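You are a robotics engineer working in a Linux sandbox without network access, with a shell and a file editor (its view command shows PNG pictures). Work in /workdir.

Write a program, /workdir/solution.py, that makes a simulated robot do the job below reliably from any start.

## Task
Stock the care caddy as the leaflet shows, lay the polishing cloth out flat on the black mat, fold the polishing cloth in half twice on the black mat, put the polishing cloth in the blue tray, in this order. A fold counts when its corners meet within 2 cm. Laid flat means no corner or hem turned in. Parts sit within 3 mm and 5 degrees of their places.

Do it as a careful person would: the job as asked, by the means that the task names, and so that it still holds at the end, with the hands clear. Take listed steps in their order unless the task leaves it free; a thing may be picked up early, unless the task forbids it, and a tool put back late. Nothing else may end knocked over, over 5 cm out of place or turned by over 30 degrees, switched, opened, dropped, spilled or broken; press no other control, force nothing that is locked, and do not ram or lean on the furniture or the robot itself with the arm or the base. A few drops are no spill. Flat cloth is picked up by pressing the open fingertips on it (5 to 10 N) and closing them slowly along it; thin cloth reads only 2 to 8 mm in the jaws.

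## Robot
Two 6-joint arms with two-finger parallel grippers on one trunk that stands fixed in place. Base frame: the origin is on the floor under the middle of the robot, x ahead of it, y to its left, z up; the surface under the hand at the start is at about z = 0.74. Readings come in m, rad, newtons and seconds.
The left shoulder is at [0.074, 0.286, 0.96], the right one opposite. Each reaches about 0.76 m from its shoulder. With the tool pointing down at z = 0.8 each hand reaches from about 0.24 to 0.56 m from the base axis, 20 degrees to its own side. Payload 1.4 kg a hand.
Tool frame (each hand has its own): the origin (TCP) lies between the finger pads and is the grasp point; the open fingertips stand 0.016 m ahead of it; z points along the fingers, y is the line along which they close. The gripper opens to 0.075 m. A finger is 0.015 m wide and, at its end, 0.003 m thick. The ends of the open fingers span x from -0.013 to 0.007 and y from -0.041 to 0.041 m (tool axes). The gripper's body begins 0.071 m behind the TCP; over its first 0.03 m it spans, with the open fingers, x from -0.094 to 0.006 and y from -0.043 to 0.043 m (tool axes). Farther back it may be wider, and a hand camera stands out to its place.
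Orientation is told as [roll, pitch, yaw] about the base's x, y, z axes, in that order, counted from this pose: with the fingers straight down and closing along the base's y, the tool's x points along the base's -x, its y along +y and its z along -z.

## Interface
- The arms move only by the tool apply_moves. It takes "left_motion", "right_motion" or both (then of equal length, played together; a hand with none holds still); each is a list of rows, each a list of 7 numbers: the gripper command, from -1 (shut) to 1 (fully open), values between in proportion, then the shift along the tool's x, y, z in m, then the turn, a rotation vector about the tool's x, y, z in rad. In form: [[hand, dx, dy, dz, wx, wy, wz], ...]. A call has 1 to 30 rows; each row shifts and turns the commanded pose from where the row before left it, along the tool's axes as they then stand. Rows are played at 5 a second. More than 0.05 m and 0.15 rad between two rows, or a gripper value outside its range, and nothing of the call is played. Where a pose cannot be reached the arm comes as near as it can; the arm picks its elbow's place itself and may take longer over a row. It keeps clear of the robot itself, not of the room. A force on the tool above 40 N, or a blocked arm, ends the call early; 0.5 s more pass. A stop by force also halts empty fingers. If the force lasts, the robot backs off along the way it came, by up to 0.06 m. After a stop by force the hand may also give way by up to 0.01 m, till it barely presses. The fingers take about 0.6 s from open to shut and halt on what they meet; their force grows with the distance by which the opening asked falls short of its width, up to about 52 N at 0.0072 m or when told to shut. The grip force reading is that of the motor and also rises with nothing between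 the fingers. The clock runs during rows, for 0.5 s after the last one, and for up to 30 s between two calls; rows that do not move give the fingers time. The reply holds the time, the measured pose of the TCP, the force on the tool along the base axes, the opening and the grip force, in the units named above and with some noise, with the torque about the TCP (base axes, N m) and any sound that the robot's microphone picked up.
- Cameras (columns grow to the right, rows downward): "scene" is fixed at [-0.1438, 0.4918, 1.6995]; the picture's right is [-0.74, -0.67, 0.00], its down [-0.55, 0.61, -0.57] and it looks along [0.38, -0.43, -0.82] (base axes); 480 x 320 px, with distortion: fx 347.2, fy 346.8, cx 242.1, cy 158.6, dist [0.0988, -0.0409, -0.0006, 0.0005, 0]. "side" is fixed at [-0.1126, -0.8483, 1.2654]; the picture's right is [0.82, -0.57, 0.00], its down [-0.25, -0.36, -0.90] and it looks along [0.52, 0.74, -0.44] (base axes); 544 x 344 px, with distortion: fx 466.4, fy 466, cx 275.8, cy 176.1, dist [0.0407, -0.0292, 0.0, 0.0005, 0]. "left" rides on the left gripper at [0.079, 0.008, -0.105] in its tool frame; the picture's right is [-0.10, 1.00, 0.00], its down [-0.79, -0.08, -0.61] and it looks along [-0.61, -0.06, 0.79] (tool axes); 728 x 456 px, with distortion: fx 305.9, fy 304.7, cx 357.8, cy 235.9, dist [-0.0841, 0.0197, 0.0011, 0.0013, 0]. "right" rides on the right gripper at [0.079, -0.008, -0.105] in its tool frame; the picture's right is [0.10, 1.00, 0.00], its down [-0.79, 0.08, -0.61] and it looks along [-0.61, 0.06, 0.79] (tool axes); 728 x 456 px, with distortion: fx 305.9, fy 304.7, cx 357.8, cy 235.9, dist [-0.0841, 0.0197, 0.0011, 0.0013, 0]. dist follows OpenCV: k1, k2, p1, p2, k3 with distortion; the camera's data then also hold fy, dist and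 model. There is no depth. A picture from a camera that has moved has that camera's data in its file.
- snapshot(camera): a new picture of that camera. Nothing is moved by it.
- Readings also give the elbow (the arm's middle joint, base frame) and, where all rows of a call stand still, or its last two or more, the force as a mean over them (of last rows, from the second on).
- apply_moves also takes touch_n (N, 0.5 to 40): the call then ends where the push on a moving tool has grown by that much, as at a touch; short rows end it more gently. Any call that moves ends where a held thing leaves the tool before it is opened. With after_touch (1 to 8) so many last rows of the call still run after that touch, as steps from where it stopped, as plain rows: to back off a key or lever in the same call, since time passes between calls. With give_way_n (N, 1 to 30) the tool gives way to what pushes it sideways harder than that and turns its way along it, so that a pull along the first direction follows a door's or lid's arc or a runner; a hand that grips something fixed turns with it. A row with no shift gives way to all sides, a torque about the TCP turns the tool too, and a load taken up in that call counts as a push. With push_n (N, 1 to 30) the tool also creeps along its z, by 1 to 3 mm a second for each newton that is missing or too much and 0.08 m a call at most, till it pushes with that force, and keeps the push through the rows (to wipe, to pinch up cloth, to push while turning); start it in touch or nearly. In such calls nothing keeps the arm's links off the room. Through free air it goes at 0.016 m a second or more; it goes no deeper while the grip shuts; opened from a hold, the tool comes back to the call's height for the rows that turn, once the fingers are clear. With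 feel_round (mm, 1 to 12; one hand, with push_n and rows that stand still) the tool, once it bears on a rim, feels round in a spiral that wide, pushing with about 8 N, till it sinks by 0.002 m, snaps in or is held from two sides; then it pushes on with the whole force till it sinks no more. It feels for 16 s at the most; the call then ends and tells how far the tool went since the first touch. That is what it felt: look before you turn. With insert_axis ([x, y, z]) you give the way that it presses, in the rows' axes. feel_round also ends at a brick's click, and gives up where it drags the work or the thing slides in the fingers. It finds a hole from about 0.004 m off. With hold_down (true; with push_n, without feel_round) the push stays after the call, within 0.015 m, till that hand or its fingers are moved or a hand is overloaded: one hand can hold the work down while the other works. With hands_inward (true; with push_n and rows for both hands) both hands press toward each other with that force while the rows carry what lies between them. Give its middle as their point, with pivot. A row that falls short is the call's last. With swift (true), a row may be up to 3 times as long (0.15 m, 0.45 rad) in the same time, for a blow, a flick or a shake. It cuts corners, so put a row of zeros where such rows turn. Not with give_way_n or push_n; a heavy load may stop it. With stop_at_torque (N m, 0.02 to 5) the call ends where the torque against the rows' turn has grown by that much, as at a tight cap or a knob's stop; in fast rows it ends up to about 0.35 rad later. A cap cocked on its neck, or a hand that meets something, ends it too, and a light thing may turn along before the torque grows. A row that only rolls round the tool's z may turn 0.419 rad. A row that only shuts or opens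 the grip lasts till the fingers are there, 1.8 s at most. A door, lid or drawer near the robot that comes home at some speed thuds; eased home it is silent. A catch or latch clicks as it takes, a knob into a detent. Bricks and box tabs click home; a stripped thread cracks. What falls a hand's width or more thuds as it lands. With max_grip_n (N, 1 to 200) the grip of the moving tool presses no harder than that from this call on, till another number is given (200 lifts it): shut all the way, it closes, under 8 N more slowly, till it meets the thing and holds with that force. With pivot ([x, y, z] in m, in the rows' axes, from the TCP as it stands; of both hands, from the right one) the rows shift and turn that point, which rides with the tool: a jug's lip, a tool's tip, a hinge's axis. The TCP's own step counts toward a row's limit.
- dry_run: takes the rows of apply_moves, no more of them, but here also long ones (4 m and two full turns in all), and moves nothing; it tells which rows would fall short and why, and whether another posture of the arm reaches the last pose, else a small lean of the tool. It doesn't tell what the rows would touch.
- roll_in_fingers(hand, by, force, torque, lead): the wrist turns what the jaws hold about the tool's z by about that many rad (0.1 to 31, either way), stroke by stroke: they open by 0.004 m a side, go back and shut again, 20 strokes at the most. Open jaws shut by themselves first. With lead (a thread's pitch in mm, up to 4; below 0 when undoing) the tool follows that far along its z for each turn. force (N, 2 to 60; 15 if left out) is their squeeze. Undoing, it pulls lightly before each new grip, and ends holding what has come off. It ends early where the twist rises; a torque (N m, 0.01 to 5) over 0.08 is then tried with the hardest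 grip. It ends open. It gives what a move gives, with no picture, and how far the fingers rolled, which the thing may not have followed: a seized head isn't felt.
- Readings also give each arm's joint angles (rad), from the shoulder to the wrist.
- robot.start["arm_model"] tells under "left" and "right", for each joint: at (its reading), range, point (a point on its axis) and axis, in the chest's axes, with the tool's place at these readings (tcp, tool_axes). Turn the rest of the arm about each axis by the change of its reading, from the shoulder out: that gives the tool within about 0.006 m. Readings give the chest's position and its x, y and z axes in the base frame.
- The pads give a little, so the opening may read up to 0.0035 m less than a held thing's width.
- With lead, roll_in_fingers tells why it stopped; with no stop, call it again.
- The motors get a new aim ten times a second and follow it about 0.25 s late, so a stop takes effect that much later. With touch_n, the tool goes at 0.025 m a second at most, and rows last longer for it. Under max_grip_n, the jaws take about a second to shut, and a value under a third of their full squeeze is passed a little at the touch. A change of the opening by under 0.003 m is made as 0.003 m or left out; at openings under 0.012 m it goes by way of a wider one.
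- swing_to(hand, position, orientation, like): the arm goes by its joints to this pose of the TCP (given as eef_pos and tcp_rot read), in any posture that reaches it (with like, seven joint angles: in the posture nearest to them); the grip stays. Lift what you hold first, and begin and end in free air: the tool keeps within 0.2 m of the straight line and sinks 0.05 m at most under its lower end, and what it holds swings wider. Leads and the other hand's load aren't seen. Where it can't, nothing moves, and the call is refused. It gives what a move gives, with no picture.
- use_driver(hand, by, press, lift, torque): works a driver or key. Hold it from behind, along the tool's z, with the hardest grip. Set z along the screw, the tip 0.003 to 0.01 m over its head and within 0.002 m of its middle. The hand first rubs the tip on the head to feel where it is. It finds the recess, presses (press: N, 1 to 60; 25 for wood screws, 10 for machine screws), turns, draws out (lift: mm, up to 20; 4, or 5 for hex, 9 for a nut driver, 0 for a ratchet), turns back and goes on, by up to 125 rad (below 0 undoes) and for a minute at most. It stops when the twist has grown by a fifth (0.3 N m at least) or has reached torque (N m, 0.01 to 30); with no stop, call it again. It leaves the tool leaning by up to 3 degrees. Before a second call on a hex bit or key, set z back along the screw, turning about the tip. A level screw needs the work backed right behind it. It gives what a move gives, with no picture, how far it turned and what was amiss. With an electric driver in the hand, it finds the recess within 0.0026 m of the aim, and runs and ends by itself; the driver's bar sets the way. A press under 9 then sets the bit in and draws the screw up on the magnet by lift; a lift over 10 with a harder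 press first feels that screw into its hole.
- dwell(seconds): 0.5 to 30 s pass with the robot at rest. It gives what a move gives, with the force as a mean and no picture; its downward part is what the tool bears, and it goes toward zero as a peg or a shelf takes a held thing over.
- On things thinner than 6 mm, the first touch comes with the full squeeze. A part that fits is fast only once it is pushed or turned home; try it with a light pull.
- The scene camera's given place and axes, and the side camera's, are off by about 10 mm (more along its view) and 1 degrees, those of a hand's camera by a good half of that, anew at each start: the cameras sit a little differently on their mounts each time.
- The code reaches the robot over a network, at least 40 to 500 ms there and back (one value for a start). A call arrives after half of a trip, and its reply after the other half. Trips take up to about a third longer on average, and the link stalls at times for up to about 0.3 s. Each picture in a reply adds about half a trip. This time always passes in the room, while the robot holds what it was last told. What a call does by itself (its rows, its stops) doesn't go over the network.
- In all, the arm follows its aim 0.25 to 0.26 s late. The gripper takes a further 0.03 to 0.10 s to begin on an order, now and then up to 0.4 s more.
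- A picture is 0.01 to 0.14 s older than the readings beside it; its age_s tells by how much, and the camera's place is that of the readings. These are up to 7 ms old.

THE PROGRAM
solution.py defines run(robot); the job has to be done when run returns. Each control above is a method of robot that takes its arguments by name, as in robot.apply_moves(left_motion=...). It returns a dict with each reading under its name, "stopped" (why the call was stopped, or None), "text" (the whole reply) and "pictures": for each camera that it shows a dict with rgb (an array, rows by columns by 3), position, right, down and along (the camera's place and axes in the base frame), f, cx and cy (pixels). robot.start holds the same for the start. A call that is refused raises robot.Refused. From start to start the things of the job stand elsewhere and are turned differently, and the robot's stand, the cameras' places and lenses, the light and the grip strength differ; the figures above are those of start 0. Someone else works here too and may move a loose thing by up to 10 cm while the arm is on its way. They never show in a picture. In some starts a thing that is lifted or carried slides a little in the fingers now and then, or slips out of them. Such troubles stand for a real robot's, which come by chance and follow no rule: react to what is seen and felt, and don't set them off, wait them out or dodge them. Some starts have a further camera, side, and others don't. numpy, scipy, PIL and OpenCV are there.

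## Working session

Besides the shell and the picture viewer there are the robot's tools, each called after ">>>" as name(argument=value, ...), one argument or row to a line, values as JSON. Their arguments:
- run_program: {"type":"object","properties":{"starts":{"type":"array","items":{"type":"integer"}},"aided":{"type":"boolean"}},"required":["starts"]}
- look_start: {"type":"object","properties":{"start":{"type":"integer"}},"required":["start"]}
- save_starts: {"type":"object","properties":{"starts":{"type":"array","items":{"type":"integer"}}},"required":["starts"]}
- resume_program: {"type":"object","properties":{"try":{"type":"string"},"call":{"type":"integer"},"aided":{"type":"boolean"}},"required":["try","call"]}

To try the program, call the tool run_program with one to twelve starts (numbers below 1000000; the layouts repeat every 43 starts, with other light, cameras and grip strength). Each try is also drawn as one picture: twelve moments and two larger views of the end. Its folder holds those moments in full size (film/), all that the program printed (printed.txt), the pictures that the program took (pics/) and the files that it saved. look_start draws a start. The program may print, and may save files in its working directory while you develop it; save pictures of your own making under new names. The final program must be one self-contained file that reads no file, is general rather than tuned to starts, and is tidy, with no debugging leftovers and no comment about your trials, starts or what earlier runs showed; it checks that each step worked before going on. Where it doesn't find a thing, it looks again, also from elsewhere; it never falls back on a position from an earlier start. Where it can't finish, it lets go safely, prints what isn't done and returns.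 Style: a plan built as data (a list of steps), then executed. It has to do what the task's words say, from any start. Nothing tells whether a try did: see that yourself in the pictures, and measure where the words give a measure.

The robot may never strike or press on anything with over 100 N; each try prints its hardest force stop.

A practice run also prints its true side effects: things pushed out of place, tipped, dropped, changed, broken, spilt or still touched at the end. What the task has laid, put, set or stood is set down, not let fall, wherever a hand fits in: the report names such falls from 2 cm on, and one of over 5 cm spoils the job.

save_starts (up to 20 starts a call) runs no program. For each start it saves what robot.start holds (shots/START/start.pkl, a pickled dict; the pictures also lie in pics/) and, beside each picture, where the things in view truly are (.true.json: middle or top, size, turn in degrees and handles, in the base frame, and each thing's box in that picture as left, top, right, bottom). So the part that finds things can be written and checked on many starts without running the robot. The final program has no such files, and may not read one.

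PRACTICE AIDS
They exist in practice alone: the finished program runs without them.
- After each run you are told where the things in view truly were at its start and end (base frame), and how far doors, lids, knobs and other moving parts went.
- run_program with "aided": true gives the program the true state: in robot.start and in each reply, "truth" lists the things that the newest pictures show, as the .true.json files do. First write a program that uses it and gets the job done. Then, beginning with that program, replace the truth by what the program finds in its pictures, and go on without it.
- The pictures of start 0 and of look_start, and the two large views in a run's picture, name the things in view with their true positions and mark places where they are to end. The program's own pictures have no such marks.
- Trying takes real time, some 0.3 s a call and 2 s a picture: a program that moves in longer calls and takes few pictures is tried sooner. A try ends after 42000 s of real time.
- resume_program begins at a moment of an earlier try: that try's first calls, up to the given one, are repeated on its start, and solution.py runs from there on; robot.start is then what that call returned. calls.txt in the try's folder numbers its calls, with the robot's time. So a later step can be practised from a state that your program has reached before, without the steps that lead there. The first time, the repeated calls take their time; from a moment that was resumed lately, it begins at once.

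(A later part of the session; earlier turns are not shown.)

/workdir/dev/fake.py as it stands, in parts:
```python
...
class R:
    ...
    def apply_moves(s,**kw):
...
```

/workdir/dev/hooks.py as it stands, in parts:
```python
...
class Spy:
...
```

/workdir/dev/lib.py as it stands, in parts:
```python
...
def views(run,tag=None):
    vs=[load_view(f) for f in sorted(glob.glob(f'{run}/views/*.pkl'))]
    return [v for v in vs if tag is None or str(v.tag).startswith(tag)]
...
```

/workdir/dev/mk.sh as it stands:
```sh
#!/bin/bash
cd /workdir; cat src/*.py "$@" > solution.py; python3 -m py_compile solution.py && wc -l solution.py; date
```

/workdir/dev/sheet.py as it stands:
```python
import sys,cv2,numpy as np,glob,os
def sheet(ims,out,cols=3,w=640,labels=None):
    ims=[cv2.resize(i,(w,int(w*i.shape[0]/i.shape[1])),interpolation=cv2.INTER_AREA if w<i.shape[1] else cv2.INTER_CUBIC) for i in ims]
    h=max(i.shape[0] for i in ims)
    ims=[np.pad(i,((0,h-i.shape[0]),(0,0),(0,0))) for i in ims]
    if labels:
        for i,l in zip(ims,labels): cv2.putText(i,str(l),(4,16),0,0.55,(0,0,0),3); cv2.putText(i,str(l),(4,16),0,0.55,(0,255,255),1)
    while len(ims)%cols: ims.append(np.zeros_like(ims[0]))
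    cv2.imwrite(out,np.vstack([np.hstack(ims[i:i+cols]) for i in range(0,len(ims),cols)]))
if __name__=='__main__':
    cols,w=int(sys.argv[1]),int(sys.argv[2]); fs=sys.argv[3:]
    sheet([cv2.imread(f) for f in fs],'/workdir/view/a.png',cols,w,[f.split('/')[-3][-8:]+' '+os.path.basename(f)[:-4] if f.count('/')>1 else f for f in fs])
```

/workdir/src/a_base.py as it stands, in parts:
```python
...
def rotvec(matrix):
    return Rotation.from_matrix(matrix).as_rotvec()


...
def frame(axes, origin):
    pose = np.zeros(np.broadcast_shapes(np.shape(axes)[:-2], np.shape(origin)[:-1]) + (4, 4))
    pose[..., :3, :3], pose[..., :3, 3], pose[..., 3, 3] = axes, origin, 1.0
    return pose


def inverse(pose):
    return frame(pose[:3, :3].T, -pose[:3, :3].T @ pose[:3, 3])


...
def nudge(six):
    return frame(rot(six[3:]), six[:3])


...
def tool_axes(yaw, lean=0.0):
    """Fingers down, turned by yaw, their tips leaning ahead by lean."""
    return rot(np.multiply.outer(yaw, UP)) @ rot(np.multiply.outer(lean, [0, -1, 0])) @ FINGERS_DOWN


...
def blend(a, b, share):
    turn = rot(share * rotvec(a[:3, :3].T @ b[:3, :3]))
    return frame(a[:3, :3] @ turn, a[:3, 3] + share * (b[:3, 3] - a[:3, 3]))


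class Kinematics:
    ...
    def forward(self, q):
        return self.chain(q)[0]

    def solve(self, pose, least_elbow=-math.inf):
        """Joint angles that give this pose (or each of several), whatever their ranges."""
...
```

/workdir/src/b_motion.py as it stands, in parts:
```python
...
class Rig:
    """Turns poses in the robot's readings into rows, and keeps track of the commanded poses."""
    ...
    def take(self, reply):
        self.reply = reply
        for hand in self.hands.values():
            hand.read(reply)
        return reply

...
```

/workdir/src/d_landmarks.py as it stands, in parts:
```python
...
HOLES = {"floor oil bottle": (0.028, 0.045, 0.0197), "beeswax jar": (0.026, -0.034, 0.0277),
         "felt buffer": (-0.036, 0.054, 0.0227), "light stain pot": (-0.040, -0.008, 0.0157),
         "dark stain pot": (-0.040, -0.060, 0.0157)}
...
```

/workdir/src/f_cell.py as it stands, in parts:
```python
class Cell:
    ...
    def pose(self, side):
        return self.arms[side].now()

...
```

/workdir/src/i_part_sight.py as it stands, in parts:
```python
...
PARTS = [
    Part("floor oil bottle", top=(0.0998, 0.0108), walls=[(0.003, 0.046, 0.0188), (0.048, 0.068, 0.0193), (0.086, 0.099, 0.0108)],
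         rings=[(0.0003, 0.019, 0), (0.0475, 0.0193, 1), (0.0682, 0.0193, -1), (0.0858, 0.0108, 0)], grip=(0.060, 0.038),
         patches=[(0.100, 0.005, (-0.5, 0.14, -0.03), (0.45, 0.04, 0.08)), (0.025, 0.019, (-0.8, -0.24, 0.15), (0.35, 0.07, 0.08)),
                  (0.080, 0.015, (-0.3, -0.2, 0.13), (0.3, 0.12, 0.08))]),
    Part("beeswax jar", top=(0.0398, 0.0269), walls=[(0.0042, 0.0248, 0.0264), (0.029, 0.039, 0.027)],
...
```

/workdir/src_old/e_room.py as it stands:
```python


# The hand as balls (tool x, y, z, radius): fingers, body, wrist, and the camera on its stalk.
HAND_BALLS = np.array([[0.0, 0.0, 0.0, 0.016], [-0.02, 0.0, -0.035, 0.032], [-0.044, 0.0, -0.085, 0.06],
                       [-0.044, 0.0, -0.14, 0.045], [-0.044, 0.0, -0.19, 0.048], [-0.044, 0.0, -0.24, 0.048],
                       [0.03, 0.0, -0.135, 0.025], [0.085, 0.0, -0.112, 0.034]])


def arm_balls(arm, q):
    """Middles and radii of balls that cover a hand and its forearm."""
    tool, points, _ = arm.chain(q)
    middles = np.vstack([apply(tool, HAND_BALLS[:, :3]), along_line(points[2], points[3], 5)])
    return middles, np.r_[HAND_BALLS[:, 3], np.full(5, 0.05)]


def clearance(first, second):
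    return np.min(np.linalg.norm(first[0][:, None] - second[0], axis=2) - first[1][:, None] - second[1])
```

```bash
cd /workdir; cat src/e_calibration.py src/e_room.py src/f_cell.py
```

```text
class ArmModel:
    """Where a hand and its camera truly are: joint offsets, sag and the camera's seat, learnt from pictures."""

    SPREAD = np.array([0.02, 0.04, 0.05, 0.05, 0.04, 0.05, 0.0015, 0.0015, 0.002] + [0.0005] * 3 + [0.01] * 3)
    USUAL_SAG = np.array([0.001, 0.0015, 0.004])
    PLAY = np.array([0.0015] * 3 + [0.004] * 3)

    def __init__(self, hand, first_view):
        self.hand, self.arm = hand, hand.arm
        self.told_mount = inverse(self.arm.first) @ first_view.told
        self.finger_mount = find_mount([first_view], self.told_mount)
        self.errors = np.zeros(len(self.SPREAD))

    def loads(self, q):
        """Weight's torque on the shoulder, the elbow and the wrist."""
        tool, points, axes = self.arm.chain(q)
        masses = [(1.2, (points[1] + points[2]) / 2), (1.0, (points[2] + points[3]) / 2),
                  (0.4, points[4]), (0.9, (points[5] + tool[:3, 3]) / 2)]
        return np.array([sum(axes[j] @ np.cross(at - points[j], [0, 0, -9.81 * mass]) for mass, at in masses[j - 1:])
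                         for j in (1, 2, 3)])

    def bend(self, loads, errors):
        return errors[:6] + np.r_[0, (self.USUAL_SAG + errors[6:9]) * loads, 0, 0]

    def mount(self, errors=None):
        tips = frame(np.eye(3), FINGER_TIP[0])
        return tips @ nudge((self.errors if errors is None else errors)[9:]) @ inverse(tips) @ self.finger_mount

    def true_pose(self, read, q):
        return self.arm.forward(q + self.bend(self.loads(q), self.errors)) @ inverse(self.arm.forward(q)) @ read

    def now(self):
        return self.true_pose(self.hand.pose, self.hand.q)

    def reading_for(self, pose):
        """The pose to command so that the hand truly stands at this one."""
        q = self.arm.solve(pose, self.arm.range[2, 0])
        return self.arm.nearest(self.arm.forward(q - self.bend(self.loads(q), self.errors)))

    def allows(self, q):
        return self.arm.allows(q - self.errors[:6], 0.06)

    def settle(self, view):
        """Gives a picture of this hand's camera its best known pose."""
        view.tool = self.true_pose(view.read, view.q)
        view.mount = self.mount()
        view.pose = view.tool @ view.mount

    def adopt(self, view):
        view.side, view.q, view.opening = self.hand.side, self.hand.q.copy(), self.hand.width
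        view.read = view.told @ inverse(self.told_mount)
        view.hidden = gripper_mask(view, self.finger_mount, view.opening)
        self.settle(view)
        return view


class Calibration:
    """Both arms' errors and the landmarks' places, fitted to all sightings so far."""

    def __init__(self, rig):
        start = rig.robot.start["pictures"]
        self.arms = {side: ArmModel(rig.hands[side], View(start[side])) for side in SIDES}
        self.sightings = []

    def note(self, view, landmark, six, information, place):
        """Keeps where the camera stood towards a landmark; the joints' play limits how much that counts."""
        model = self.arms[view.side]
        limited = information - information @ np.linalg.solve(np.diag(model.PLAY ** -2) + information, information)
        values, vectors = np.linalg.eigh(limited)
        self.sightings.append(dict(
            side=view.side, landmark=landmark, q=view.q, loads=model.loads(view.q),
            rest=inverse(model.arm.forward(view.q)) @ view.read, mount=view.mount,
            camera=inverse(level_frame(place)) @ view.tool @ nudge(six) @ view.mount,
            weight=(vectors * np.sqrt(np.maximum(values, 0))).T))

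    def refit(self):
        landmarks = list({id(s["landmark"]): s["landmark"] for s in self.sightings}.values())
        size = len(ArmModel.SPREAD)
        first = {side: i * size for i, side in enumerate(SIDES)}
        places = np.array([landmark.place for landmark in landmarks])
        known = {}

        def misses(x):
            rows = []
            for i, s in enumerate(self.sightings):
                model, errors = self.arms[s["side"]], x[first[s["side"]]:][:size]
                n = landmarks.index(s["landmark"])
                place = places[n] + x[2 * size + 3 * n:][:3]
                key = (i, errors.tobytes(), place.tobytes())
                if key not in known:
                    camera = model.arm.forward(s["q"] + model.bend(s["loads"], errors)) @ s["rest"] @ model.mount(errors)
                    miss = s["mount"] @ inverse(level_frame(place) @ s["camera"]) @ camera @ inverse(s["mount"])
                    known[key] = s["weight"] @ np.r_[miss[:3, 3], cv2.Rodrigues(miss[:3, :3])[0].ravel()]
                rows.append(known[key])
            return np.concatenate(rows) / 2

        guess = np.r_[self.arms["left"].errors, self.arms["right"].errors, np.zeros(places.size)]
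        spread = np.r_[ArmModel.SPREAD, ArmModel.SPREAD, np.full(places.size, 0.1)]
        x = fit(lambda x: 4 * misses(x), guess, spread * 1.0, scale=2.0, rounds=3)
        for side in SIDES:
            self.arms[side].errors = x[first[side]:][:size]
        for landmark, place in zip(landmarks, places + x[2 * size:].reshape(-1, 3)):
            landmark.place = place
        return misses(x) * 2


# Balls (x, y, z, radius; tool axes) that cover a finger from its inner face outward, and the rest of the hand.
FINGER_BALLS = np.array([[x, y, z, radius] for xs, y, z, radius in [
    ((0.004, -0.002), 0.0, 0.013, 0.003), ((0.003, -0.005, -0.012), 0.001, 0.0, 0.004),
    ((0.002, -0.010, -0.022), 0.003, -0.013, 0.005), ((-0.001, -0.017, -0.033), 0.008, -0.03, 0.008),
    ((-0.004, -0.026, -0.046), 0.012, -0.052, 0.012)] for x in xs])
HAND_BALLS = np.array([[x, y, -0.083, 0.021] for x in (-0.012, -0.044, -0.076) for y in (-0.03, 0.0, 0.03)] + [
    [-0.044, 0.0, -0.11, 0.042], [-0.044, 0.0, -0.166, 0.045], [-0.044, 0.0, -0.216, 0.05],
    [0.03, 0.0, -0.135, 0.022], [0.085, 0.0, -0.115, 0.026]])
FINGER_BALL_COUNT = 2 * len(FINGER_BALLS)
ARMS_MARGIN = 0.025
TRUNK_X, TRUNK_Z = 0.163, 0.86


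def arm_balls(arm, q, width):
    """Middles and radii of balls that cover a hand and its forearm, at one set of joint angles or several."""
    fingers = [FINGER_BALLS * [1, sign, 1, 1] + [0, sign * width / 2, 0, 0] for sign in (-1, 1)]
    balls = np.vstack(fingers + [HAND_BALLS])
    tool, points, _ = arm.chain(q)
    elbow, wrist = points[..., 2:3, :], points[..., 3:4, :]
    forearm = elbow + np.linspace(0, 1, 5)[:, None] * (wrist - elbow)
    return np.concatenate([apply(tool, balls[:, :3]), forearm], -2), np.r_[balls[:, 3], 0.06, 0.042, 0.042, 0.042, 0.04]


def between(first, second):
    """The least room between the balls of two arms, for each of their postures."""
    distances = np.linalg.norm(first[0][..., :, None, :] - second[0][..., None, :, :], axis=-1)
    return np.min(distances - first[1][:, None] - second[1], axis=(-2, -1)) - ARMS_MARGIN


def beyond(offsets):
    """Distance from a solid, given how far a point lies outside each of its faces."""
    return np.linalg.norm(np.maximum(offsets, 0), axis=-1) + np.minimum(offsets.max(axis=-1), 0)


class Block:
    def __init__(self, pose, half):
        self.pose, self.half = pose, np.array(half, float)

    def distance(self, points):
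        return beyond(np.abs(apply(inverse(self.pose), points)) - self.half)

    def corners(self):
        return apply(self.pose, self.half * [[x, y, z] for x in (-1, 1) for y in (-1, 1) for z in (-1, 1)])


class Rim(Block):
    """The four walls of a tray."""

    def distance(self, points):
        inner = np.abs(apply(inverse(self.pose), points))[..., :2] - self.half[:2] + 0.008
        return np.maximum(super().distance(points), -inner.max(axis=-1))


class Post:
    """An upright cylinder."""

    def __init__(self, top, radius):
        self.top, self.radius = np.array(top, float), radius

    def distance(self, points):
        off = points - self.top
        return beyond(np.stack([np.hypot(off[..., 0], off[..., 1]) - self.radius, off[..., 2]], -1))

    def corners(self):
        return np.vstack([at_height(self.top, z) + self.radius * circle(10) for z in (TABLE_Z, self.top[2])])


class Room:
    """What the arms must keep clear of."""

    def __init__(self):
        self.things = {"robot": Block(frame(np.eye(3), [TRUNK_X - 0.2, 0.0, TRUNK_Z - 0.2]), (0.208, 0.43, 0.208)),
                       "left shoulder": Post([0.06, 0.3, 1.02], 0.06), "right shoulder": Post([0.06, -0.3, 1.02], 0.06)}

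    def clearance(self, balls, skip=()):
        middles, radii = balls
        least = middles[..., 2] - radii - MAT_Z
        least[..., :FINGER_BALL_COUNT] += 0.025
        for name, thing in self.things.items():
            if name not in skip:
                least = np.minimum(least, thing.distance(middles) - radii)
        return least.min(axis=-1)


class Cell:
    """The robot in true coordinates: moves, pictures and the lie of the table."""

    def __init__(self, robot):
        self.rig = Rig(robot)
        self.hands = self.rig.hands
        self.calibration = Calibration(self.rig)
        self.arms = self.calibration.arms
        self.room = Room()
        self.mat = self.tray = self.caddy = None

    def pose(self, side):
        return self.arms[side].now()

    def tips(self, side):
        return tips_of(self.pose(side))

    def radial(self, side, point):
        return heading(np.asarray(point[:2]) - self.hands[side].arm.base[:2])

    def balls(self, side, poses, width):
        arm = self.hands[side].arm
        return arm_balls(arm, arm.solve(poses), width)

    def bulk(self, side, q, width):
        """The arm's balls both where it truly is and where the robot takes it to be, at one posture or several."""
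        model = self.arms[side]
        q = np.atleast_2d(q)
        return arm_balls(model.arm, np.stack([q, q - model.bend(model.loads(q.mean(axis=0)), model.errors)]), width)

    def bulk_at(self, side, poses, width):
        return self.bulk(side, self.hands[side].arm.solve(np.array(poses)), width)

    def room_at(self, side, poses, width, skip=()):
        """How much room the arm has at a pose, or at each of several; -1 where it cannot get there."""
        arm = self.hands[side].arm
        q = arm.solve(poses)
        return np.where(self.arms[side].allows(q), self.room.clearance(arm_balls(arm, q, width), skip), -1.0)

    def leaning(self, side, point, axes, least=0.0, width=0.0):
        """The pose with the fingertips at this point that leans out from these axes no more than it must."""
        leans = least + np.radians(np.arange(0, 86, 5))
        poses = with_tips_at(point, rot(np.outer(leans, level(self.radial(side, point) - math.pi / 2))) @ axes)
        fitting = np.flatnonzero(self.room_at(side, poses, width) > 0.004)
        return poses[fitting[0]] if len(fitting) else None

    def above(self, side, pose, height):
        """A pose drawn back from this one by that height, leaning out if the arm's reach asks for it."""
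        back = -height * unit(pose[:3, 2] - UP)
        found = self.leaning(side, tips_of(pose) + back, pose[:3, :3])
        return self.hands[side].arm.nearest(shifted(pose, back)) if found is None else found

    def stance(self, side, point, yaw=None, least=0.0):
        yaw = self.radial(side, point) if yaw is None else yaw
        pose = self.leaning(side, np.array(point, float), tool_axes(yaw), least)
        if pose is None:
            raise Trouble(f"the {side} hand cannot reach {np.round(point, 2)}")
        return pose

    def home(self, side):
        middle = 0.0 if self.mat is None else self.mat.place[1]
        return self.stance(side, [0.27, middle + self.hands[side].sign * 0.42, 0.98])

    def move(self, goals, grips=None, **options):
        """Moves the hands to true poses, or through lists of them. Returns why it stopped early, or None."""
        readings = {side: [self.arms[side].reading_for(pose) for pose in (goal if isinstance(goal, list) else [goal])]
                    for side, goal in goals.items()}
        return self.rig.go(readings, grips, **options)

    def can(self, ways, width):
        """Whether the robot itself would let the hands through these poses; a hand with none goes home."""
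        paths = {}
        for side in SIDES:
            way = ways.get(side, [self.home(side)])
            point = tips_of(way[0])
            way = [self.stance(side, [max(point[0], 0.28), point[1], max(point[2], 0.88)])] + way
            paths[side] = [(self.arms[side].reading_for(pose), grip_for(width)) for pose in way]
        return self.rig.foresee(paths)

    def shift(self, shifts, grips=None, **options):
        return self.rig.go({side: shifted(self.hands[side].goal, by) for side, by in shifts.items()}, grips, **options)

    def set_grips(self, grips, rows=1):
        paths = {}
        for side, grip in grips.items():
            hand = self.hands[side]
            paths[side] = [(hand.goal, g) for g in np.linspace(hand.grip, grip, rows + 1)[1:]]
        return self.rig.play(paths)

    def sweep(self, side, poses):
        """The arm's postures all along its way, by its joints, through these poses."""
        q = self.hands[side].arm.solve(np.array(poses))
        return np.vstack([np.linspace(a, b, 12) for a, b in zip(q, q[1:])])

    def way(self, side, start, goal, width):
        """The shortest of a few ways between two poses that keeps clear of the room."""
        ways = [[goal]]
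        for height in (0.86, 0.92, 0.98):
            up, over = [self.leaning(side, at_height(tips_of(pose), max(height, tips_of(pose)[2])), pose[:3, :3], width=width)
                        for pose in (start, goal)]
            ways += [[pose for pose in via if pose is not None] + [goal] for via in ([up], [over], [up, over])]
        ways.append(ways[-1][:1] + [self.home(side)] + ways[-1][1:])
        rooms = []
        for way in ways:
            room = self.room.clearance(arm_balls(self.hands[side].arm, self.sweep(side, [start] + way), width))
            if room.min() > min(0.02, room[0], room[-1]) - 0.002:
                return way
            rooms.append(room.min())
        return ways[int(np.argmax(rooms))]

    def schedule(self, goals, widths):
        """Stages, each a way for one hand or both, that take the hands to their goals clear of each other."""
        orders = [[goals]] + [[{side: goals[side]} for side in order] for order in (list(goals), list(goals)[::-1])]
        for side in SIDES:
            orders.append([{side: self.home(side)}] + [{s: goals[s]} for s in (other_side(side), side) if s in goals])
        tried = []
        for order in orders:
            now, stages, room = {side: self.pose(side) for side in SIDES}, [], []
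            for stage in order:
                ways = {side: self.way(side, now[side], goal, widths[side]) for side, goal in stage.items()}
                legs = max(len(way) for way in ways.values())
                ends = {**now, **stage}
                sweeps = [self.sweep(side, ([now[side]] + ways.get(side, []) + [ends[side]] * legs)[:legs + 1]) for side in SIDES]
                room += list(between(*[self.bulk(side, q, widths[side]) for side, q in zip(SIDES, sweeps)]).min(axis=0))
                now = ends
                stages.append(ways)
            if min(room) > min(0.015, room[0], room[-1]) - 0.002:
                return stages
            tried.append((min(room), stages))
        return max(tried, key=lambda t: t[0])[1]

    def travel(self, goals, widths=None, speed=0.25, rest=0):
        """Takes the hands through free air to these poses, with their fingers at these widths."""
        grips = {side: grip_for(width) for side, width in (widths or {}).items()}
        for _ in range(3):
            spans = {side: max(hand.width, (widths or {}).get(side, 0.0)) for side, hand in self.hands.items()}
            for stage in self.schedule(goals, spans):
                if self.move(stage, grips, speed=speed, rest=rest, by_joints=True, persist=True):
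                    self.shift({side: [0, hand.sign * 0.03, 0.02] for side, hand in self.hands.items()})
                    break
            if all(np.dot(gap(self.pose(side), goal), (1, 0.2)) < 0.03 for side, goal in goals.items()):
                return
        raise Hindered("a hand could not get to where it was sent")

    def look(self, side):
        view = self.arms[side].adopt(View(self.rig.picture(side)))
        other = other_side(side)
        view.hide_balls(*self.balls(other, self.pose(other), self.hands[other].width))
        view.hide_ledge(TRUNK_X + 0.006, TRUNK_Z)
        return view

    def look_at(self, side, point, back, height, yaw=0.0):
        """A picture taken with the open hand this far short of a point, at this height over the table."""
        point = at_height(point, TABLE_Z + height) - back * level(yaw)
        self.travel({side: self.stance(side, [max(point[0], 0.25), *point[1:]], yaw)}, {side: OPEN_WIDTH}, rest=1)
        return self.look(side)

    def learn(self, views, landmarks, reaches=(12, 6, 3)):
        """Fits the arms' errors anew, with what these pictures show of the landmarks."""
        for view in views:
            for landmark in landmarks:
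                seen = sight(view, landmark, landmark.place, reaches, [0.01] * 3 + [0.02] * 3)
                if seen and seen[2] > 0.5:
                    self.calibration.note(view, landmark, *seen[:2], landmark.place)
        self.calibration.refit()
        for view in views:
            self.arms[view.side].settle(view)

    def find(self, kind, side, views, hidden=False):
        """The tray or the caddy, on this hand's side of the mat; looks from other places if these pictures do not show it."""
        centre = self.mat.place[:2] + [0.0, self.hands[side].sign * 0.34]
        stances = [(0.03, 0.28, 0.0), (0.1, 0.3, 0.5), (0.1, 0.3, -0.5), (-0.08, 0.24, 0.0)]
        while True:
            score, found = max([(0.0, None)] + [locate(view, kind, centre, 0.19, 30, hidden) for view in views], key=lambda f: f[0])
            if score > 0.3:
                self.room.things[kind.name] = (Rim if kind is Tray else Block)(*found.box())
                return found
            if not stances:
                raise Trouble(f"the {kind.name} was not found")
            views, hidden = [self.look_at(side, centre, *stances.pop(0))], False

    def find_mat(self):
        views = [self.arms[side].adopt(View(self.rig.robot.start["pictures"][side])) for side in SIDES]
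        for side in SIDES + (None,):
            score, place = max((match_rectangle(view, Mat, (0.42, 0.0), 0.25) for view in views), key=lambda m: m[0])
            if score > 0.9:
                self.mat = Mat(place)
                return views
            if side is None:
                raise Trouble("the black mat was not found")
            sign = self.hands[side].sign
            views.append(self.look_at(side, [0.4, sign * 0.12], 0.08, 0.3, -sign * 0.5))

    def survey(self):
        """Finds the mat, learns both arms' errors from views of it, and finds what stands round it."""
        views = self.find_mat()
        middle = self.mat.place
        for back, out, z, lean, turn in [(0.10, 0.20, 0.95, 0, -45), (0.12, 0.13, 1.06, 15, -10),
                                         (0.16, 0.14, 0.93, 0, 30), (-0.02, 0.20, 0.95, 0, -55)]:
            goals = {}
            for side, hand in self.hands.items():
                point = [max(middle[0] - back, 0.27), middle[1] + hand.sign * out, z - 0.016]
                yaw = self.radial(side, point) + hand.sign * math.radians(turn)
                goals[side] = self.stance(side, point, yaw, math.radians(lean))
            self.travel(goals, rest=1)
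            views += [self.look(side) for side in SIDES]
        for view in views:
            score, place = match_rectangle(view, Mat, middle, 0.06)
            seen = score > 0.9 and sight(view, self.mat, place, (25, 14, 8, 4, 3), [0.02] * 3 + [0.05] * 3)
            if seen and seen[2] > 0.5:
                self.calibration.note(view, self.mat, *seen[:2], place)
        self.learn(views, [])
        self.calibration.sightings.clear()
        self.learn(views, [self.mat])
        score, foot = match_leaflet(views, self.mat)
        if score < 0.4:
            score, foot = match_leaflet(views + [self.look_at("right", middle, 0.08, 0.3, 0.0)], self.mat)
        if score >= 0.4:
            sheet = frame(rot(foot[2] * UP) @ rot([0, 0.32, 0]), at_height(foot, TABLE_Z))
            self.room.things["leaflet"] = Block(sheet @ frame(np.eye(3), [0.045, 0, 0.14]), (0.05, LEAFLET_WIDTH / 2 + 0.02, 0.15))
        for side, hand in self.hands.items():
            beside = frame(np.eye(3), [0.5, self.mat.place[1] + hand.sign * 0.79, 0.72])
            self.room.things[side + " bench"] = Block(beside, (0.4, 0.2, 0.1))
        self.tray = self.find(Tray, "left", views)
        self.caddy = self.find(Caddy, "right", views)
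```

```bash
cd /workdir; cat dev/hooks.py dev/x_stock.py dev/lib.py dev/sv.py dev/cs.sh dev/t_seat.py
```

```text
# ---------------- development hooks ----------------
import pickle, time, os, sys, traceback
np.set_printoptions(precision=3, suppress=True, linewidth=200)
_LOG = open('log.txt', 'w')
_STATE = dict(calls=0, truth={}, t0=time.time(), shots=0, t=0)
def say(*a):
    print(f"[{_STATE['calls']} t{_STATE['t']} r{time.time()-_STATE['t0']:.0f}]", *a, file=_LOG, flush=True)
def TR(name='polishing cloth'):
    return _STATE['truth'].get(name)
class Spy:
    def __init__(self, robot):
        self._r = robot; self.start = robot.start; self.Refused = robot.Refused
        _STATE['truth'].update({t['name']: t for t in robot.start.get('truth', [])})
    def __getattr__(self, name):
        f = getattr(self._r, name)
        def call(**kw):
            r = f(**kw); _STATE['calls'] += 1; _STATE['t'] = r.get('t', _STATE['t'])
            _STATE['truth'].update({t['name']: t for t in r.get('truth', [])})
            odd = {k: v for k, v in r.items() if k not in ('text', 'truth', 'pictures', 't', 'taken') and not k.startswith(('left_', 'right_', 'chest')) and 'joints allow' not in k and v is not None}
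            if odd and name != 'dry_run': say('   note', name, {k: v for k, v in kw.items() if 'motion' not in k}, str(odd)[:330])
            return r
        return call
    def __getstate__(self): return dict(start=self.start)
    def __setstate__(self, d): self.__dict__.update(d); self._r = None
_look = Cell.look
def _spy_look(self, side, *a, **k):
    v = _look(self, side, *a, **k); _STATE['shots'] += 1
    os.makedirs('views', exist_ok=True)
    v.name = f"{_STATE['calls']:03d}_{side}"
    d = {k: x for k, x in v.__dict__.items() if k not in ('images', 'hidden', 'rgb')}
    d['png'] = cv2.imencode('.png', v.rgb)[1]; d['hid'] = np.packbits(v.hidden); d['truth'] = dict(_STATE['truth']); d['tag'] = _STATE.get('tag')
    d['tools'] = {s: self.pose(s) for s in SIDES}; d['widths'] = {s: self.hands[s].width for s in SIDES}; d['mat'] = None if self.mat is None else self.mat.place
    pickle.dump(d, open(f'views/{v.name}.pkl', 'wb'))
    return v
Cell.look = _spy_look
def tag(t): _STATE['tag'] = t
def run(robot):
    robot = Spy(robot); c = Cell(robot); tag('survey')
    try:
        c.survey(); say('mat', c.mat.place, TR('black mat')['top'], c.caddy.place, c.tray.place)
        k = Stocking(c)
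        for part in PARTS:
            try: k.stock(part)
            except Trouble as e: say('TROUBLE', e); k.loose.remove(part)
        tag('final'); c.look_at('right', c.caddy.place, 0.1, 0.26)
        tag('leaflet'); c.move({'right': c.stance('right', [c.mat.place[0]-0.02, c.mat.place[1]-0.2, 1.0], 0.0, 0.7)}, rest=1); c.look('right')
    except Exception: say(traceback.format_exc())
import sys,pickle,glob,json,os
_ns={}
for f in sorted(glob.glob('/workdir/src/*.py')): exec(compile(open(f).read(),f,'exec'),globals())
sys.path.insert(0,'/workdir/dev')
from sheet import sheet
np.set_printoptions(precision=4,suppress=True,linewidth=160)
def start(s): return pickle.load(open(f'/workdir/shots/{s}/start.pkl','rb'))
def truth(s):
    th={}
    for f in glob.glob(f'/workdir/shots/{s}/pics/*.true.json'):
        for t in json.load(open(f))['things']: th[t['name']]=t
    return th
STARTS=sorted(int(x) for x in os.listdir('/workdir/shots'))
def zoom(im,x0,y0,x1,y1,k=3,step=20,gain=1.0):
    c=cv2.resize(np.clip(im[y0:y1,x0:x1]*gain,0,255).astype(np.uint8),None,fx=k,fy=k,interpolation=cv2.INTER_CUBIC)
    for x in range(-(-x0//step)*step,x1,step):
        X=int((x-x0+.5)*k); cv2.line(c,(X,0),(X,8),(0,0,255)); cv2.putText(c,str(x),(X-12,20),0,0.38,(0,0,255))
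        for y in range(-(-y0//step)*step,y1,step): cv2.circle(c,(X,int((y-y0+.5)*k)),1,(0,0,255),-1)
    for y in range(-(-y0//step)*step,y1,step):
        Y=int((y-y0+.5)*k); cv2.putText(c,str(y),(0,Y+4),0,0.38,(0,0,255))
    return c
def load_view(f):
    d=pickle.load(open(f,'rb')); v=View.__new__(View); v.__dict__.update(d); v.images={}
    v.rgb=cv2.imdecode(d['png'],1); v.hidden=np.unpackbits(d['hid'])[:v.height*v.width].reshape(v.height,v.width)>0
    return v
def views(run,tag=None):
    vs=[load_view(f) for f in sorted(glob.glob(f'{run}/views/*.pkl'))]
    return [v for v in vs if tag is None or str(v.tag).startswith(tag)]
def marked(v):
    im=v.rgb[...,::-1].copy(); c=v.truth.get('polishing cloth')
    if c:
        for i,p in enumerate(v.project(np.array(c['own_corners']))):
            if np.isfinite(p).all() and abs(p).max()<3000: cv2.circle(im,tuple(np.round(p).astype(int)),7,[(0,0,255),(255,0,0),(255,0,255),(255,255,0)][i],2)
    return im
def ortho(vs,centre,half=0.27,z=MAT_Z+0.003,step=0.001):
    g=level_grid([*centre[:2],0],(half,half),step,z); acc=np.zeros(g.shape,np.float32); best=np.full(g.shape[:2],-9.0)
    for v in vs:
        px=v.project(g); ok=sample((~v.hidden).astype(np.float32),px)>.99
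        d=g-v.pose[:3,3]; sc=np.where(ok,-np.linalg.norm(d[...,:2],axis=2),-9); up=sc>best
        acc[up]=sample(v.rgb,px)[up]; best=np.maximum(best,sc)
    return acc[...,::-1].astype(np.uint8).copy(),g
def drawtop(vs,centre,half=0.27,z=MAT_Z+0.003,tips=True):
    im,g=ortho(vs,centre,half,z); P=lambda p:(int(round((p[1]-g[0,0,1])/.001)),int(round((p[0]-g[0,0,0])/.001)))
    f=Footprint(vs,centre,half,z)
    if tips:
        for t in f.tips(): cv2.line(im,P(t.point),P(t.point-0.015*t.inward),(0,0,255),2)
    for i,p in enumerate(vs[0].truth['polishing cloth']['own_corners']): cv2.circle(im,P(p),6,[(0,0,255),(255,0,0),(255,0,255),(255,255,0)][i],2)
    return im[::-1,::-1].copy()
def show(ims,cols=3,w=640,labels=None): sheet(ims,'/workdir/view/a.png',cols,w,labels)
class Still:
    Refused=RuntimeError
    def __init__(s,n): s.start=start(n)
def cell_at(n,mat=None):
    c=Cell(Still(n)); m=truth(n)['black mat']['top'] if mat is None else mat; c.mat=Mat([m[0],m[1],0]); return c
def virtual(c,side,pose,width,otherpose=None):
    v=View(c.rig.robot.start['pictures'][side]); v.pose=pose@c.arms[side].mount(); v.hidden=gripper_mask(v,c.arms[side].finger_mount,width)
    if otherpose is not None: v.hide_balls(*c.balls(SIDES[1-SIDES.index(side)],otherpose,width))
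    return v
"""sv.py run:from:to ... : crops round the tool"""
from lib import *
ims=[];labs=[]
for a in sys.argv[1:]:
    r,lo,hi=a.split(':')
    for v in views('runs/'+r):
        if int(lo)<=int(v.name.split('_')[0])<=int(hi) and str(v.tag).startswith(os.environ.get('T','')):
            p=v.project(v.tool[:3,3]); x0=int(p[0]-150); y0=max(0,int(p[1]-150))
            t=min((v.truth[q.name] for q in PARTS if q.name in v.truth), key=lambda t: np.linalg.norm(np.array(t['centre'])-v.tool[:3,3])); off=(np.array(t['centre'])-v.truth['care caddy']['centre'])[:2]-HOLES[t['name']][:2]
            im=v.rgb[...,::-1] if os.environ.get('F') else v.rgb[y0:y0+280,x0:x0+300,::-1]
            ims.append(im[::-1,::-1].copy()); labs.append(f"{v.name[:3]} {v.tag[:6]} {(off*1000).round().astype(int).tolist()} z{t['foot_top_z'][0]} t{t['tilt']}")
show(ims,int(os.environ.get('C',6)),int(os.environ.get('W',310)),labs)
#!/bin/bash
for d in /workdir/runs/$1_start*; do echo "== ${d##*_} $(tail -1 $d/log.txt | cut -d']' -f1) downs=$(grep -c ' down ' $d/log.txt)"; grep -E "RESULT|note|TROUBLE|NOT FOUND|PUT BACK|Error|File|LYING|RIGHT" $d/log.txt | grep -vE "RESULT.*True True \[[ -]*[012]\. +-?[012]\.\] \[0.752, [0-9.]*\] [012]$" | grep -v dry_run | cut -c1-${N:-200} | head -${H:-12}; done; date
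from lib import *
import time
rows={p.name:[] for p in PARTS}; bad=[]; T=[]; W=[]
for run in sorted(glob.glob(f'runs/{sys.argv[1]}_start*')):
    vs=views(run); stood=None; first=[v for v in vs if v.tag=='search'][0]
    G=locate(first,Caddy,first.truth['care caddy']['centre'],0.06)[1]
    for a in vs:
        if a.tag not in('fetch','seat','seated','rim'): continue
        t=min((a.truth[p.name] for p in PARTS if p.name in a.truth), key=lambda t: np.linalg.norm(np.array(t['centre'])-a.tool[:3,3])); part=[p for p in PARTS if p.name==t['name']][0]
        if a.tag=='fetch':
            stood=inverse(a.tool)@frame(rot(heading(a.tool[:3,1])*UP),at_height(a.tool[:3,3],TABLE_Z)); continue
        t0=time.time(); mid=frame(np.eye(3),part.grip_height*UP); local=inverse(a.mount)
        fs=[match_outline(a,part,lambda six: local@nudge(six)@stood,r,[0.01,0.003,0.01,0.05,0.3,0.001],False,g) for r,g in (((14,8,4,3,2),None),((6,4,3,2),None),((5,3,2),guesses((0,.008,.001),(2,.006,.002))),((5,3,2),guesses((0,.006,.0015),(2,.004,.002),(4,.35,.05))))]; W.append([x[2] if x else 0 for x in fs]); f=fs[int(np.argmax(W[-1]))]
        share=f[2] if f else 0; held=nudge(f[0])@stood if f else stood; held=shifted(held,0.011*a.mount[:3,3])
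        cad=a.truth['care caddy']; C=Caddy([*cad['centre'][:2],math.radians(cad['yaw']+90)]); gauge=level_frame(G.place)@inverse(level_frame(C.place))
        hidden=a.covered_by(apply(a.tool@held,part.corners()),4)
        for p in PARTS:
            if p is not part and p.name in a.truth: hidden|=a.covered_by(apply(gauge,p.post(at_height(a.truth[p.name]['centre'],a.truth[p.name]['foot_top_z'][0])).corners()),4)
        seen=sight(a,G,G.place,(6,4,3),[0.008]*3+[0.01]*3,hidden,guesses((0,.012,.002),(1,.012,.002))); T.append(time.time()-t0)
        if not seen: print('none',run,a.name); continue
        P=inverse(gauge)@a.tool@nudge(seen[0])@held; est=apply(P,[0,0,part.height/2]); err=(est-t['centre'])*1000; ray=unit(a.pose[:3,3]-a.tool[:3,3])
        rows[part.name].append([*err,err@ray,share,seen[2],np.degrees(np.hypot(*P[:2,2]))-t['tilt']])
        if np.hypot(*err[:2])>2.5 or share<.5 or seen[2]<.6: bad.append((run[-7:],a.name,part.name[:5],err.round(1).tolist(),round(share,2),round(seen[2],2),t['tilt'],(seen[0][:3]*1000).round().tolist(),(f[0][:3]*1000).round().tolist() if f else None))
for n,r in rows.items():
    r=np.array(r); print(n,len(r),'median',np.median(r,0).round(2),'lat err pct',np.percentile(np.hypot(r[:,0],r[:,1]),[50,80,95]).round(1),'z sd',r[:,2].std().round(1))
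for b in bad[:30]: print(b)
print(len(bad),np.mean(T))
W=np.array(W); print((W>W.max(1,keepdims=True)-0.05).mean(0),[(W[:,c].max(1)>W.max(1)-0.05).mean() for c in ([0,2],[0,3],[2,3],[0,1,2],[0,2,3])])
```

```bash
cd /workdir; for s in 30 4 56; do echo == $s; awk '/felt buffer \{/{p=1} p{print} /RESULT felt/{exit}' runs/052_start$s/log.txt | cut -c1-150 | head -48; done; ./py - <<'E'
from lib import *
for r in sorted(glob.glob('runs/052_start*')):
    v=views(r,'final')
    if not v: continue
    T=v[0].truth; c=T['care caddy']; print(r[-7:],c['yaw'],c['centre'],[ ((np.array(T[p.name]['centre'])-c['centre'])[:2]*1000-np.array(HOLES[p.name][:2])*1000).round().tolist() for p in PARTS])
print(T['care caddy'],T['felt buffer'])
E
```

```text
== 30
[72 t113.5 r213] felt buffer {'dark ': [7.0, -4.0], 'felt ': [7.0, -1.0], 'light': [4.0, -3.0]}
[73 t113.5 r215]    note dry_run {} {'every row is in reach': ''}
[74 t113.5 r216]    note dry_run {} {'every row is in reach': ''}
[85 t132.2 r242]   fetch [array([  0.315,  -0.378,   0.769, -46.389,  24.   ]), array([ 0.395, -0.193,  0.811,  2.937, 24.   ])] 0.0277 [-0.43 -0.02 -
[87 t135.8 r255]   held 0.84 1
[87 t135.8 r255]   caddy 0.96
[88 t138.1 r260]     at 0.012 [-0.35  -0.689 10.909] [ 0.1 -0.9  0.3]
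[89 t139.3 r263]     at 0.008 [-0.207 -0.334  8.694] [ 0.6 -1.   0.8]
[90 t139.3 r265]   held 0.81 1
[90 t139.3 r265]   caddy 0.97
[91 t141.5 r270]     at 0.006 [-0.173 -0.722  5.983] [-0.6  0.7  0.4]
[92 t142.7 r273]     at 0.004 [-1.611 -0.06   2.487] [-0.1  0.1 -0.4]
[93 t143.8 r276]     at 0.002 [4.766 1.001 3.83 ] [-1.5 -0.5  0.3]
[94 t145.0 r279]     at 0.0005 [-1.951 -0.073  0.239] [ 1.2  1.3 -0.1]
[95 t146.4 r283]     at -0.008 [ 1.852 -0.559 -2.618] [-0.3 -0.8  4.2]
[96 t146.4 r286]   held 0.86 1
[96 t146.4 r286]   caddy 0.95
[96 t146.4 r286]   down [-5.07   0.519 -1.81 ]
[98 t150.0 r295]     at 0.012 [-1.453  0.168 12.657] [ 1.1  0.8 -0.2]
[99 t151.1 r297]     at 0.008 [-2.584 -2.029  7.081] [-1.1  0.5  0.2]
[100 t151.1 r300]   held 0.82 1
[100 t151.1 r300]   caddy 0.92
[101 t153.3 r305]     at 0.006 [-1.682  0.392  5.051] [ 0.2 -0.3  0.1]
[102 t154.5 r308]     at 0.004 [6.244 2.038 7.008] [-1.6 -0.5  0.6]
[103 t155.9 r311]     at 0.002 [-2.003 -1.487  1.313] [0.9 0.7 0.1]
[104 t157.1 r314]     at 0.0005 [1.387 0.603 1.067] [-0.6 -1.6  0.4]
[105 t158.4 r318]     at -0.008 [ 4.636  1.436 -1.429] [-3.1  0.2  9.5]
[106 t158.4 r320]   held 0.81 1
[106 t158.4 r320]   caddy 0.95
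[106 t158.4 r320]   down [ 5.12   0.326 -0.768]
[108 t161.8 r329]     at 0.012 [ 1.259  1.637 11.857] [ 0.1 -0.2 -1.4]
[109 t163.0 r331]     at 0.008 [ 0.078 -0.97   8.954] [0.5 0.2 0.7]
[110 t163.0 r334]   held 0.82 1
[110 t163.0 r334]   caddy 0.95
[111 t165.1 r338]     at 0.006 [-0.644  0.353  4.426] [-1.5 -0.4  0.5]
[112 t166.3 r341]     at 0.004 [2.164 0.948 4.507] [-1.   0.4  0.7]
[113 t167.5 r345]     at 0.002 [ 0.599 -1.506  1.621] [ 0.1 -0.6  0.5]
[114 t168.7 r348]     at 0.0005 [ 1.86   1.092 -0.089] [-1.1 -0.6 -0.3]
[115 t170.1 r352]     at -0.008 [ 7.182  1.124 -1.423] [-3.3 -0.3 10.7]
[116 t170.1 r355]   held 0.76 1
[116 t170.1 r355]   caddy 0.95
[116 t170.1 r355]   down [ 7.106  1.021 -1.141]
[118 t173.6 r364]     at 0.012 [ 2.368  0.464 12.514] [-0.2  0.7 -1.6]
[119 t174.8 r367]     at 0.008 [-3.034 -1.351  6.61 ] [0.  0.5 0.8]
[120 t174.8 r369]   held 0.83 1
[120 t174.8 r369]   caddy 0.94
[121 t177.0 r374]     at 0.006 [-1.698 -0.112  6.155] [-1.5 -1.6 -0.2]
[122 t178.1 r377]     at 0.004 [-0.472 -0.006  4.71 ] [-0.7  0.8  0.5]
== 4
[57 t74.0 r145] felt buffer {'light': [2.0, -1.0], 'felt ': [4.0, -1.0], 'dark ': [4.0, 2.0]}
[58 t74.0 r146]    note dry_run {} {'every row is in reach': ''}
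[59 t74.0 r146]    note dry_run {} {'every row is in reach': ''}
[66 t84.7 r160]   fetch [array([  0.249,  -0.298,   0.768, -73.71 ,  16.   ]), array([ 0.391, -0.244,  0.81 , -5.232, 16.   ])] 0.0281 [0.34 0.08 0.74
[68 t88.5 r169]   held 0.8 1
[68 t88.5 r170]   caddy 0.97
[69 t90.0 r172]     at 0.012 [ 0.075  0.456 15.227] [ 0.8 -0.4  0.2]
[70 t90.8 r174]     at 0.008 [ 0.361 -0.201  7.738] [0.9 0.8 0.1]
[71 t90.8 r175]   held 0.79 1
[71 t90.8 r176]   caddy 0.96
[72 t92.2 r178]     at 0.006 [-0.149  0.138  7.121] [-0.2  0.   0.6]
[73 t93.1 r180]     at 0.004 [-1.336 -0.776  1.967] [-0.6  0.2  0.6]
[74 t93.9 r182]     at 0.002 [0.873 0.653 2.279] [0.6 0.1 0. ]
[75 t94.8 r184]     at 0.0005 [ 0.426 -0.885 -0.045] [1.2 0.2 0.4]
[76 t95.8 r187]     at -0.008 [-1.098  1.019 -7.985] [ 1.  -0.1  0.4]
[77 t96.8 r190]     at -0.018000000000000002 [ -0.58    1.238 -13.661] [-0.3  0.   5.5]
[78 t96.8 r193]   held 0.55 3
[78 t96.8 r193]   caddy 0.97
[78 t96.8 r193]   down [  3.357   0.001 -12.316]
[81 t101.8 r205]   caddy 0.95
[81 t101.8 r205]   seated? [-0.108  1.079  0.507] [-0.731  1.622] 0.51
[81 t101.8 r205]   RESULT felt buffer True True [0. 1.] [0.752, 0.8] 0
== 56
[95 t120.1 r251] felt buffer {'dark ': [-6.0, -8.0], 'felt ': [-5.0, -2.0], 'light': [-5.0, -1.0]}
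[96 t120.1 r252]    note dry_run {} {'every row is in reach': ''}
[97 t120.1 r252]    note dry_run {} {'every row is in reach': ''}
[104 t130.2 r271]   fetch [array([ 0.447, -0.316,  0.769, -2.161, 24.   ]), array([ 0.536, -0.297,  0.811,  0.392, 24.   ])] 0.0286 [0.27 0.05 0.01]
[106 t132.6 r280]   held 0.87 1
[106 t132.6 r281]   caddy 0.95
[107 t134.0 r284]     at 0.012 [ 1.497 -1.817 12.128] [ 1.1 -0.7 -0.3]
[108 t134.9 r286]     at 0.008 [-1.182  0.459  7.245] [ 0.  -0.9  1.1]
[109 t134.9 r288]   held 0.86 1
[109 t134.9 r288]   caddy 0.95
[110 t136.3 r291]     at 0.006 [ 0.422 -1.384  6.005] [ 0.4 -0.7 -0.6]
[111 t137.2 r294]     at 0.004 [0.957 1.153 4.751] [ 1.1 -0.1 -0.2]
[112 t138.1 r296]     at 0.002 [-1.312 -1.909  1.614] [-0.6  0.6  0.2]
[113 t138.9 r299]     at 0.0005 [1.401 1.206 0.044] [-2.4 -0.9  0.4]
[114 t140.0 r302]     at -0.008 [ 1.258 -0.058 -0.985] [-1.4 -0.3  6.5]
[115 t140.0 r304]   held 0.83 1
[115 t140.0 r304]   caddy 0.95
[115 t140.0 r304]   down [ 1.155  0.972 -0.712]
[117 t142.4 r311]     at 0.012 [-2.38  -0.2    8.462] [ 1.   0.2 -0.8]
[118 t143.3 r314]     at 0.008 [ 0.216  2.099 10.102] [-1.7  0.5  0.2]
[119 t143.3 r316]   held 0.87 1
[119 t143.3 r316]   caddy 0.96
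[120 t144.7 r319]     at 0.006 [ 1.757 -1.455  7.924] [-1.4  0.6  0. ]
[121 t145.6 r321]     at 0.004 [-0.625  1.274  3.145] [0.3 0.5 1. ]
[122 t146.4 r324]     at 0.002 [ 2.475 -1.234  1.88 ] [-1.3 -0.2  0.8]
[123 t147.3 r326]     at 0.0005 [-1.692  0.733 -2.553] [ 1.3 -0.3 -0.2]
[124 t148.4 r330]     at -0.008 [-1.733 -0.754 -7.812] [1.  0.2 0.3]
[125 t149.5 r333]     at -0.018000000000000002 [ -1.669  -0.926 -13.942] [-0.4  0.3  3.2]
[126 t149.5 r337]   held 0.49 3
[126 t149.5 r337]   caddy 0.98
[126 t149.5 r337]   down [ -0.5     0.44  -13.308]
[129 t154.4 r351]   caddy 0.99
[129 t154.4 r351]   seated? [-0.765  1.09  -0.159] [-1.441  1.18 ] 0.56
[129 t154.4 r351]   RESULT felt buffer True True [-1.  1.] [0.752, 0.8] 0
_start0 -90.0 [0.423, -0.295, 0.753] [[1.0, -1.0], [0.0, -1.0], [-1.0, 1.0], [-1.0, -0.0], [0.0, 0.0]]
start17 -90.0 [0.423, -0.395, 0.753] [[1.0, -1.0], [2.0, -1.0], [-1.0, -1.0], [-1.0, -0.0], [-101.0, -5.0]]
start28 -90.0 [0.423, -0.295, 0.753] [[0.0, -1.0], [-239.0, 31.0], [1.0, -0.0], [-1.0, -0.0], [0.0, 0.0]]
start30 -90.0 [0.423, -0.245, 0.753] [[-1.0, 1.0], [1.0, 1.0], [1.0, -1.0], [-1.0, 1.0], [-1.0, 1.0]]
start33 -90.0 [0.423, -0.294, 0.753] [[-1.0, 1.0], [-2.0, 2.0], [-150.0, -160.0], [-1.0, -1.0], [1.0, 0.0]]
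_start4 -90.0 [0.423, -0.295, 0.753] [[1.0, -0.0], [0.0, -2.0], [0.0, 1.0], [-1.0, 1.0], [1.0, 0.0]]
_start5 -90.0 [0.423, -0.395, 0.753] [[-1.0, -1.0], [1.0, -1.0], [1.0, -1.0], [0.0, -1.0], [1.0, 0.0]]
start56 -90.0 [0.573, -0.345, 0.753] [[1.0, -0.0], [-3.0, 2.0], [-1.0, 1.0], [1.0, 1.0], [-1.0, -1.0]]
start60 -90.0 [0.423, -0.395, 0.753] [[1.0, 1.0], [2.0, 0.0], [-1.0, 1.0], [1.0, -2.0], [-1.0, 1.0]]
start83 -90.0 [0.422, -0.343, 0.753] [[1.0, 0.0], [2.0, -1.0], [0.0, 0.0], [-1.0, -1.0], [2.0, 0.0]]
start85 -90.0 [0.523, -0.345, 0.753] [[1.0, 1.0], [-1.0, -0.0], [1.0, -1.0], [-1.0, -1.0], [-2.0, 2.0]]
start91 -90.0 [0.423, -0.395, 0.753] [[-1.0, 1.0], [-2.0, 1.0], [-1.0, 1.0], [-1.0, 1.0], [-2.0, 1.0]]
{'name': 'care caddy', 'centre': [0.423, -0.395, 0.753], 'size': [0.176, 0.136, 0.026], 'yaw': -90.0, 'tilt': 0, 'foot_top_z': [0.74, 0.766]} {'name': 'felt buffer', 'centre': [0.386, -0.34, 0.776], 'size': [0.044, 0.044, 0.048], 'yaw': 29.0, 'tilt': 0, 'foot_top_z': [0.752, 0.8]}
```

```bash
cd /workdir; grep -h "feel_round" runs/049_start*/log.txt | head -5 | cut -c1-330; head -12 runs/052_start30/calls.txt | cut -c1-200; cat > dev/x_fric.py <<'E'
def run(robot):
    robot = Spy(robot); rig = Rig(robot); h = rig.hands['right']; arm = h.arm
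    rng = np.random.default_rng(1); cmd = arm.first.copy(); rec = []
    def send(poses, kind):
        nonlocal cmd
        rows = []
        for p in poses:
            s = inverse(cmd) @ p; six = np.r_[s[:3, 3], rotvec(s[:3, :3])]; rows.append([1.0, *map(float, six)]); cmd = cmd @ nudge(six)
        r = rig.take(robot.apply_moves(right_motion=rows))
        rec.append(dict(kind=kind, cmd=cmd.copy(), qc=arm.solve(cmd), q=h.q.copy(), qp=arm.solve(h.pose), pose=h.pose.copy(), t=r['t'], f=h.force.copy(), n=len(rows)))
    for place, lean in (([0.395, -0.2, 0.86], 0.4), ([0.52, -0.3, 0.86], 0.3)):
        goal = frame(tool_axes(0.0, lean), place); a = cmd.copy()
        send([blend(a, goal, s) for s in np.linspace(0, 1, 13)[1:]], 'far')
        send([cmd], 'rest'); send([cmd], 'rest')
        q0 = arm.solve(goal)
        # slow triangle waves on all joints
        d = np.zeros(6)
        for way, n in ((1, 5), (-1, 10), (1, 8)):
            for _ in range(n):
                d += way * np.array([0.003, 0.005, -0.005, 0.005, 0.005, 0.005]); send([arm.forward(q0 + d)], 'tri')
        send([cmd], 'rest'); send([cmd] * 10, 'rest')
        for _ in range(10):
            d = rng.uniform(-1, 1, 6) * [0.012, 0.025, 0.025, 0.025, 0.02, 0.02]; send([arm.forward(q0 + d)], 'rand')
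    pickle.dump(rec, open('rec.pkl', 'wb'))
E
dev/mk.sh dev/hooks.py dev/x_fric.py
```

```text
[142 t201.0 r319]    note apply_moves {'push_n': 8, 'feel_round': 4, 'insert_axis': [0.1110571492505525, -0.005930473072052153, 0.9937963267639317]} {'the right tool went since the first touch': [0.0008, 0.0006, -0.0001]}
[132 t202.7 r322]    note apply_moves {'push_n': 8, 'feel_round': 4, 'insert_axis': [0.11921397238946682, -0.009036375408865484, 0.9928274637149151]} {'the right tool went since the first touch': [0.001, 0.0008, -0.0004]}
[121 t197.7 r303]    note apply_moves {'push_n': 8, 'feel_round': 4, 'insert_axis': [0.41154887750980595, 0.007800487738846808, 0.9113543075069417]} {'the right tool went since the first touch': [0.003, 0.0007, -0.0023]}
[41 t65.7 r118]    note apply_moves {'push_n': 8, 'feel_round': 4, 'insert_axis': [0.13330423178305692, 0.040210519029382115, 0.9902591054608467]} {'the right tool went since the first touch': [0.0001, 0.0004, -0.0003]}
[57 t94.6 r176]    note apply_moves {'push_n': 8, 'feel_round': 4, 'insert_axis': [0.12029801541252491, 0.010900495950077067, 0.992677977329935]} {'the right tool went since the first touch': [0.0005, 0.0004, -0.0002]}
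1 4.8 s apply_moves
2 5.2 s snapshot
3 5.9 s snapshot
4 8.3 s apply_moves
5 8.8 s snapshot
6 9.5 s snapshot
7 12.6 s apply_moves
8 13.1 s snapshot
9 13.8 s snapshot
10 17.4 s apply_moves
11 17.9 s snapshot
12 18.5 s snapshot
1963 solution.py
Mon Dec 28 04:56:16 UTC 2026
```

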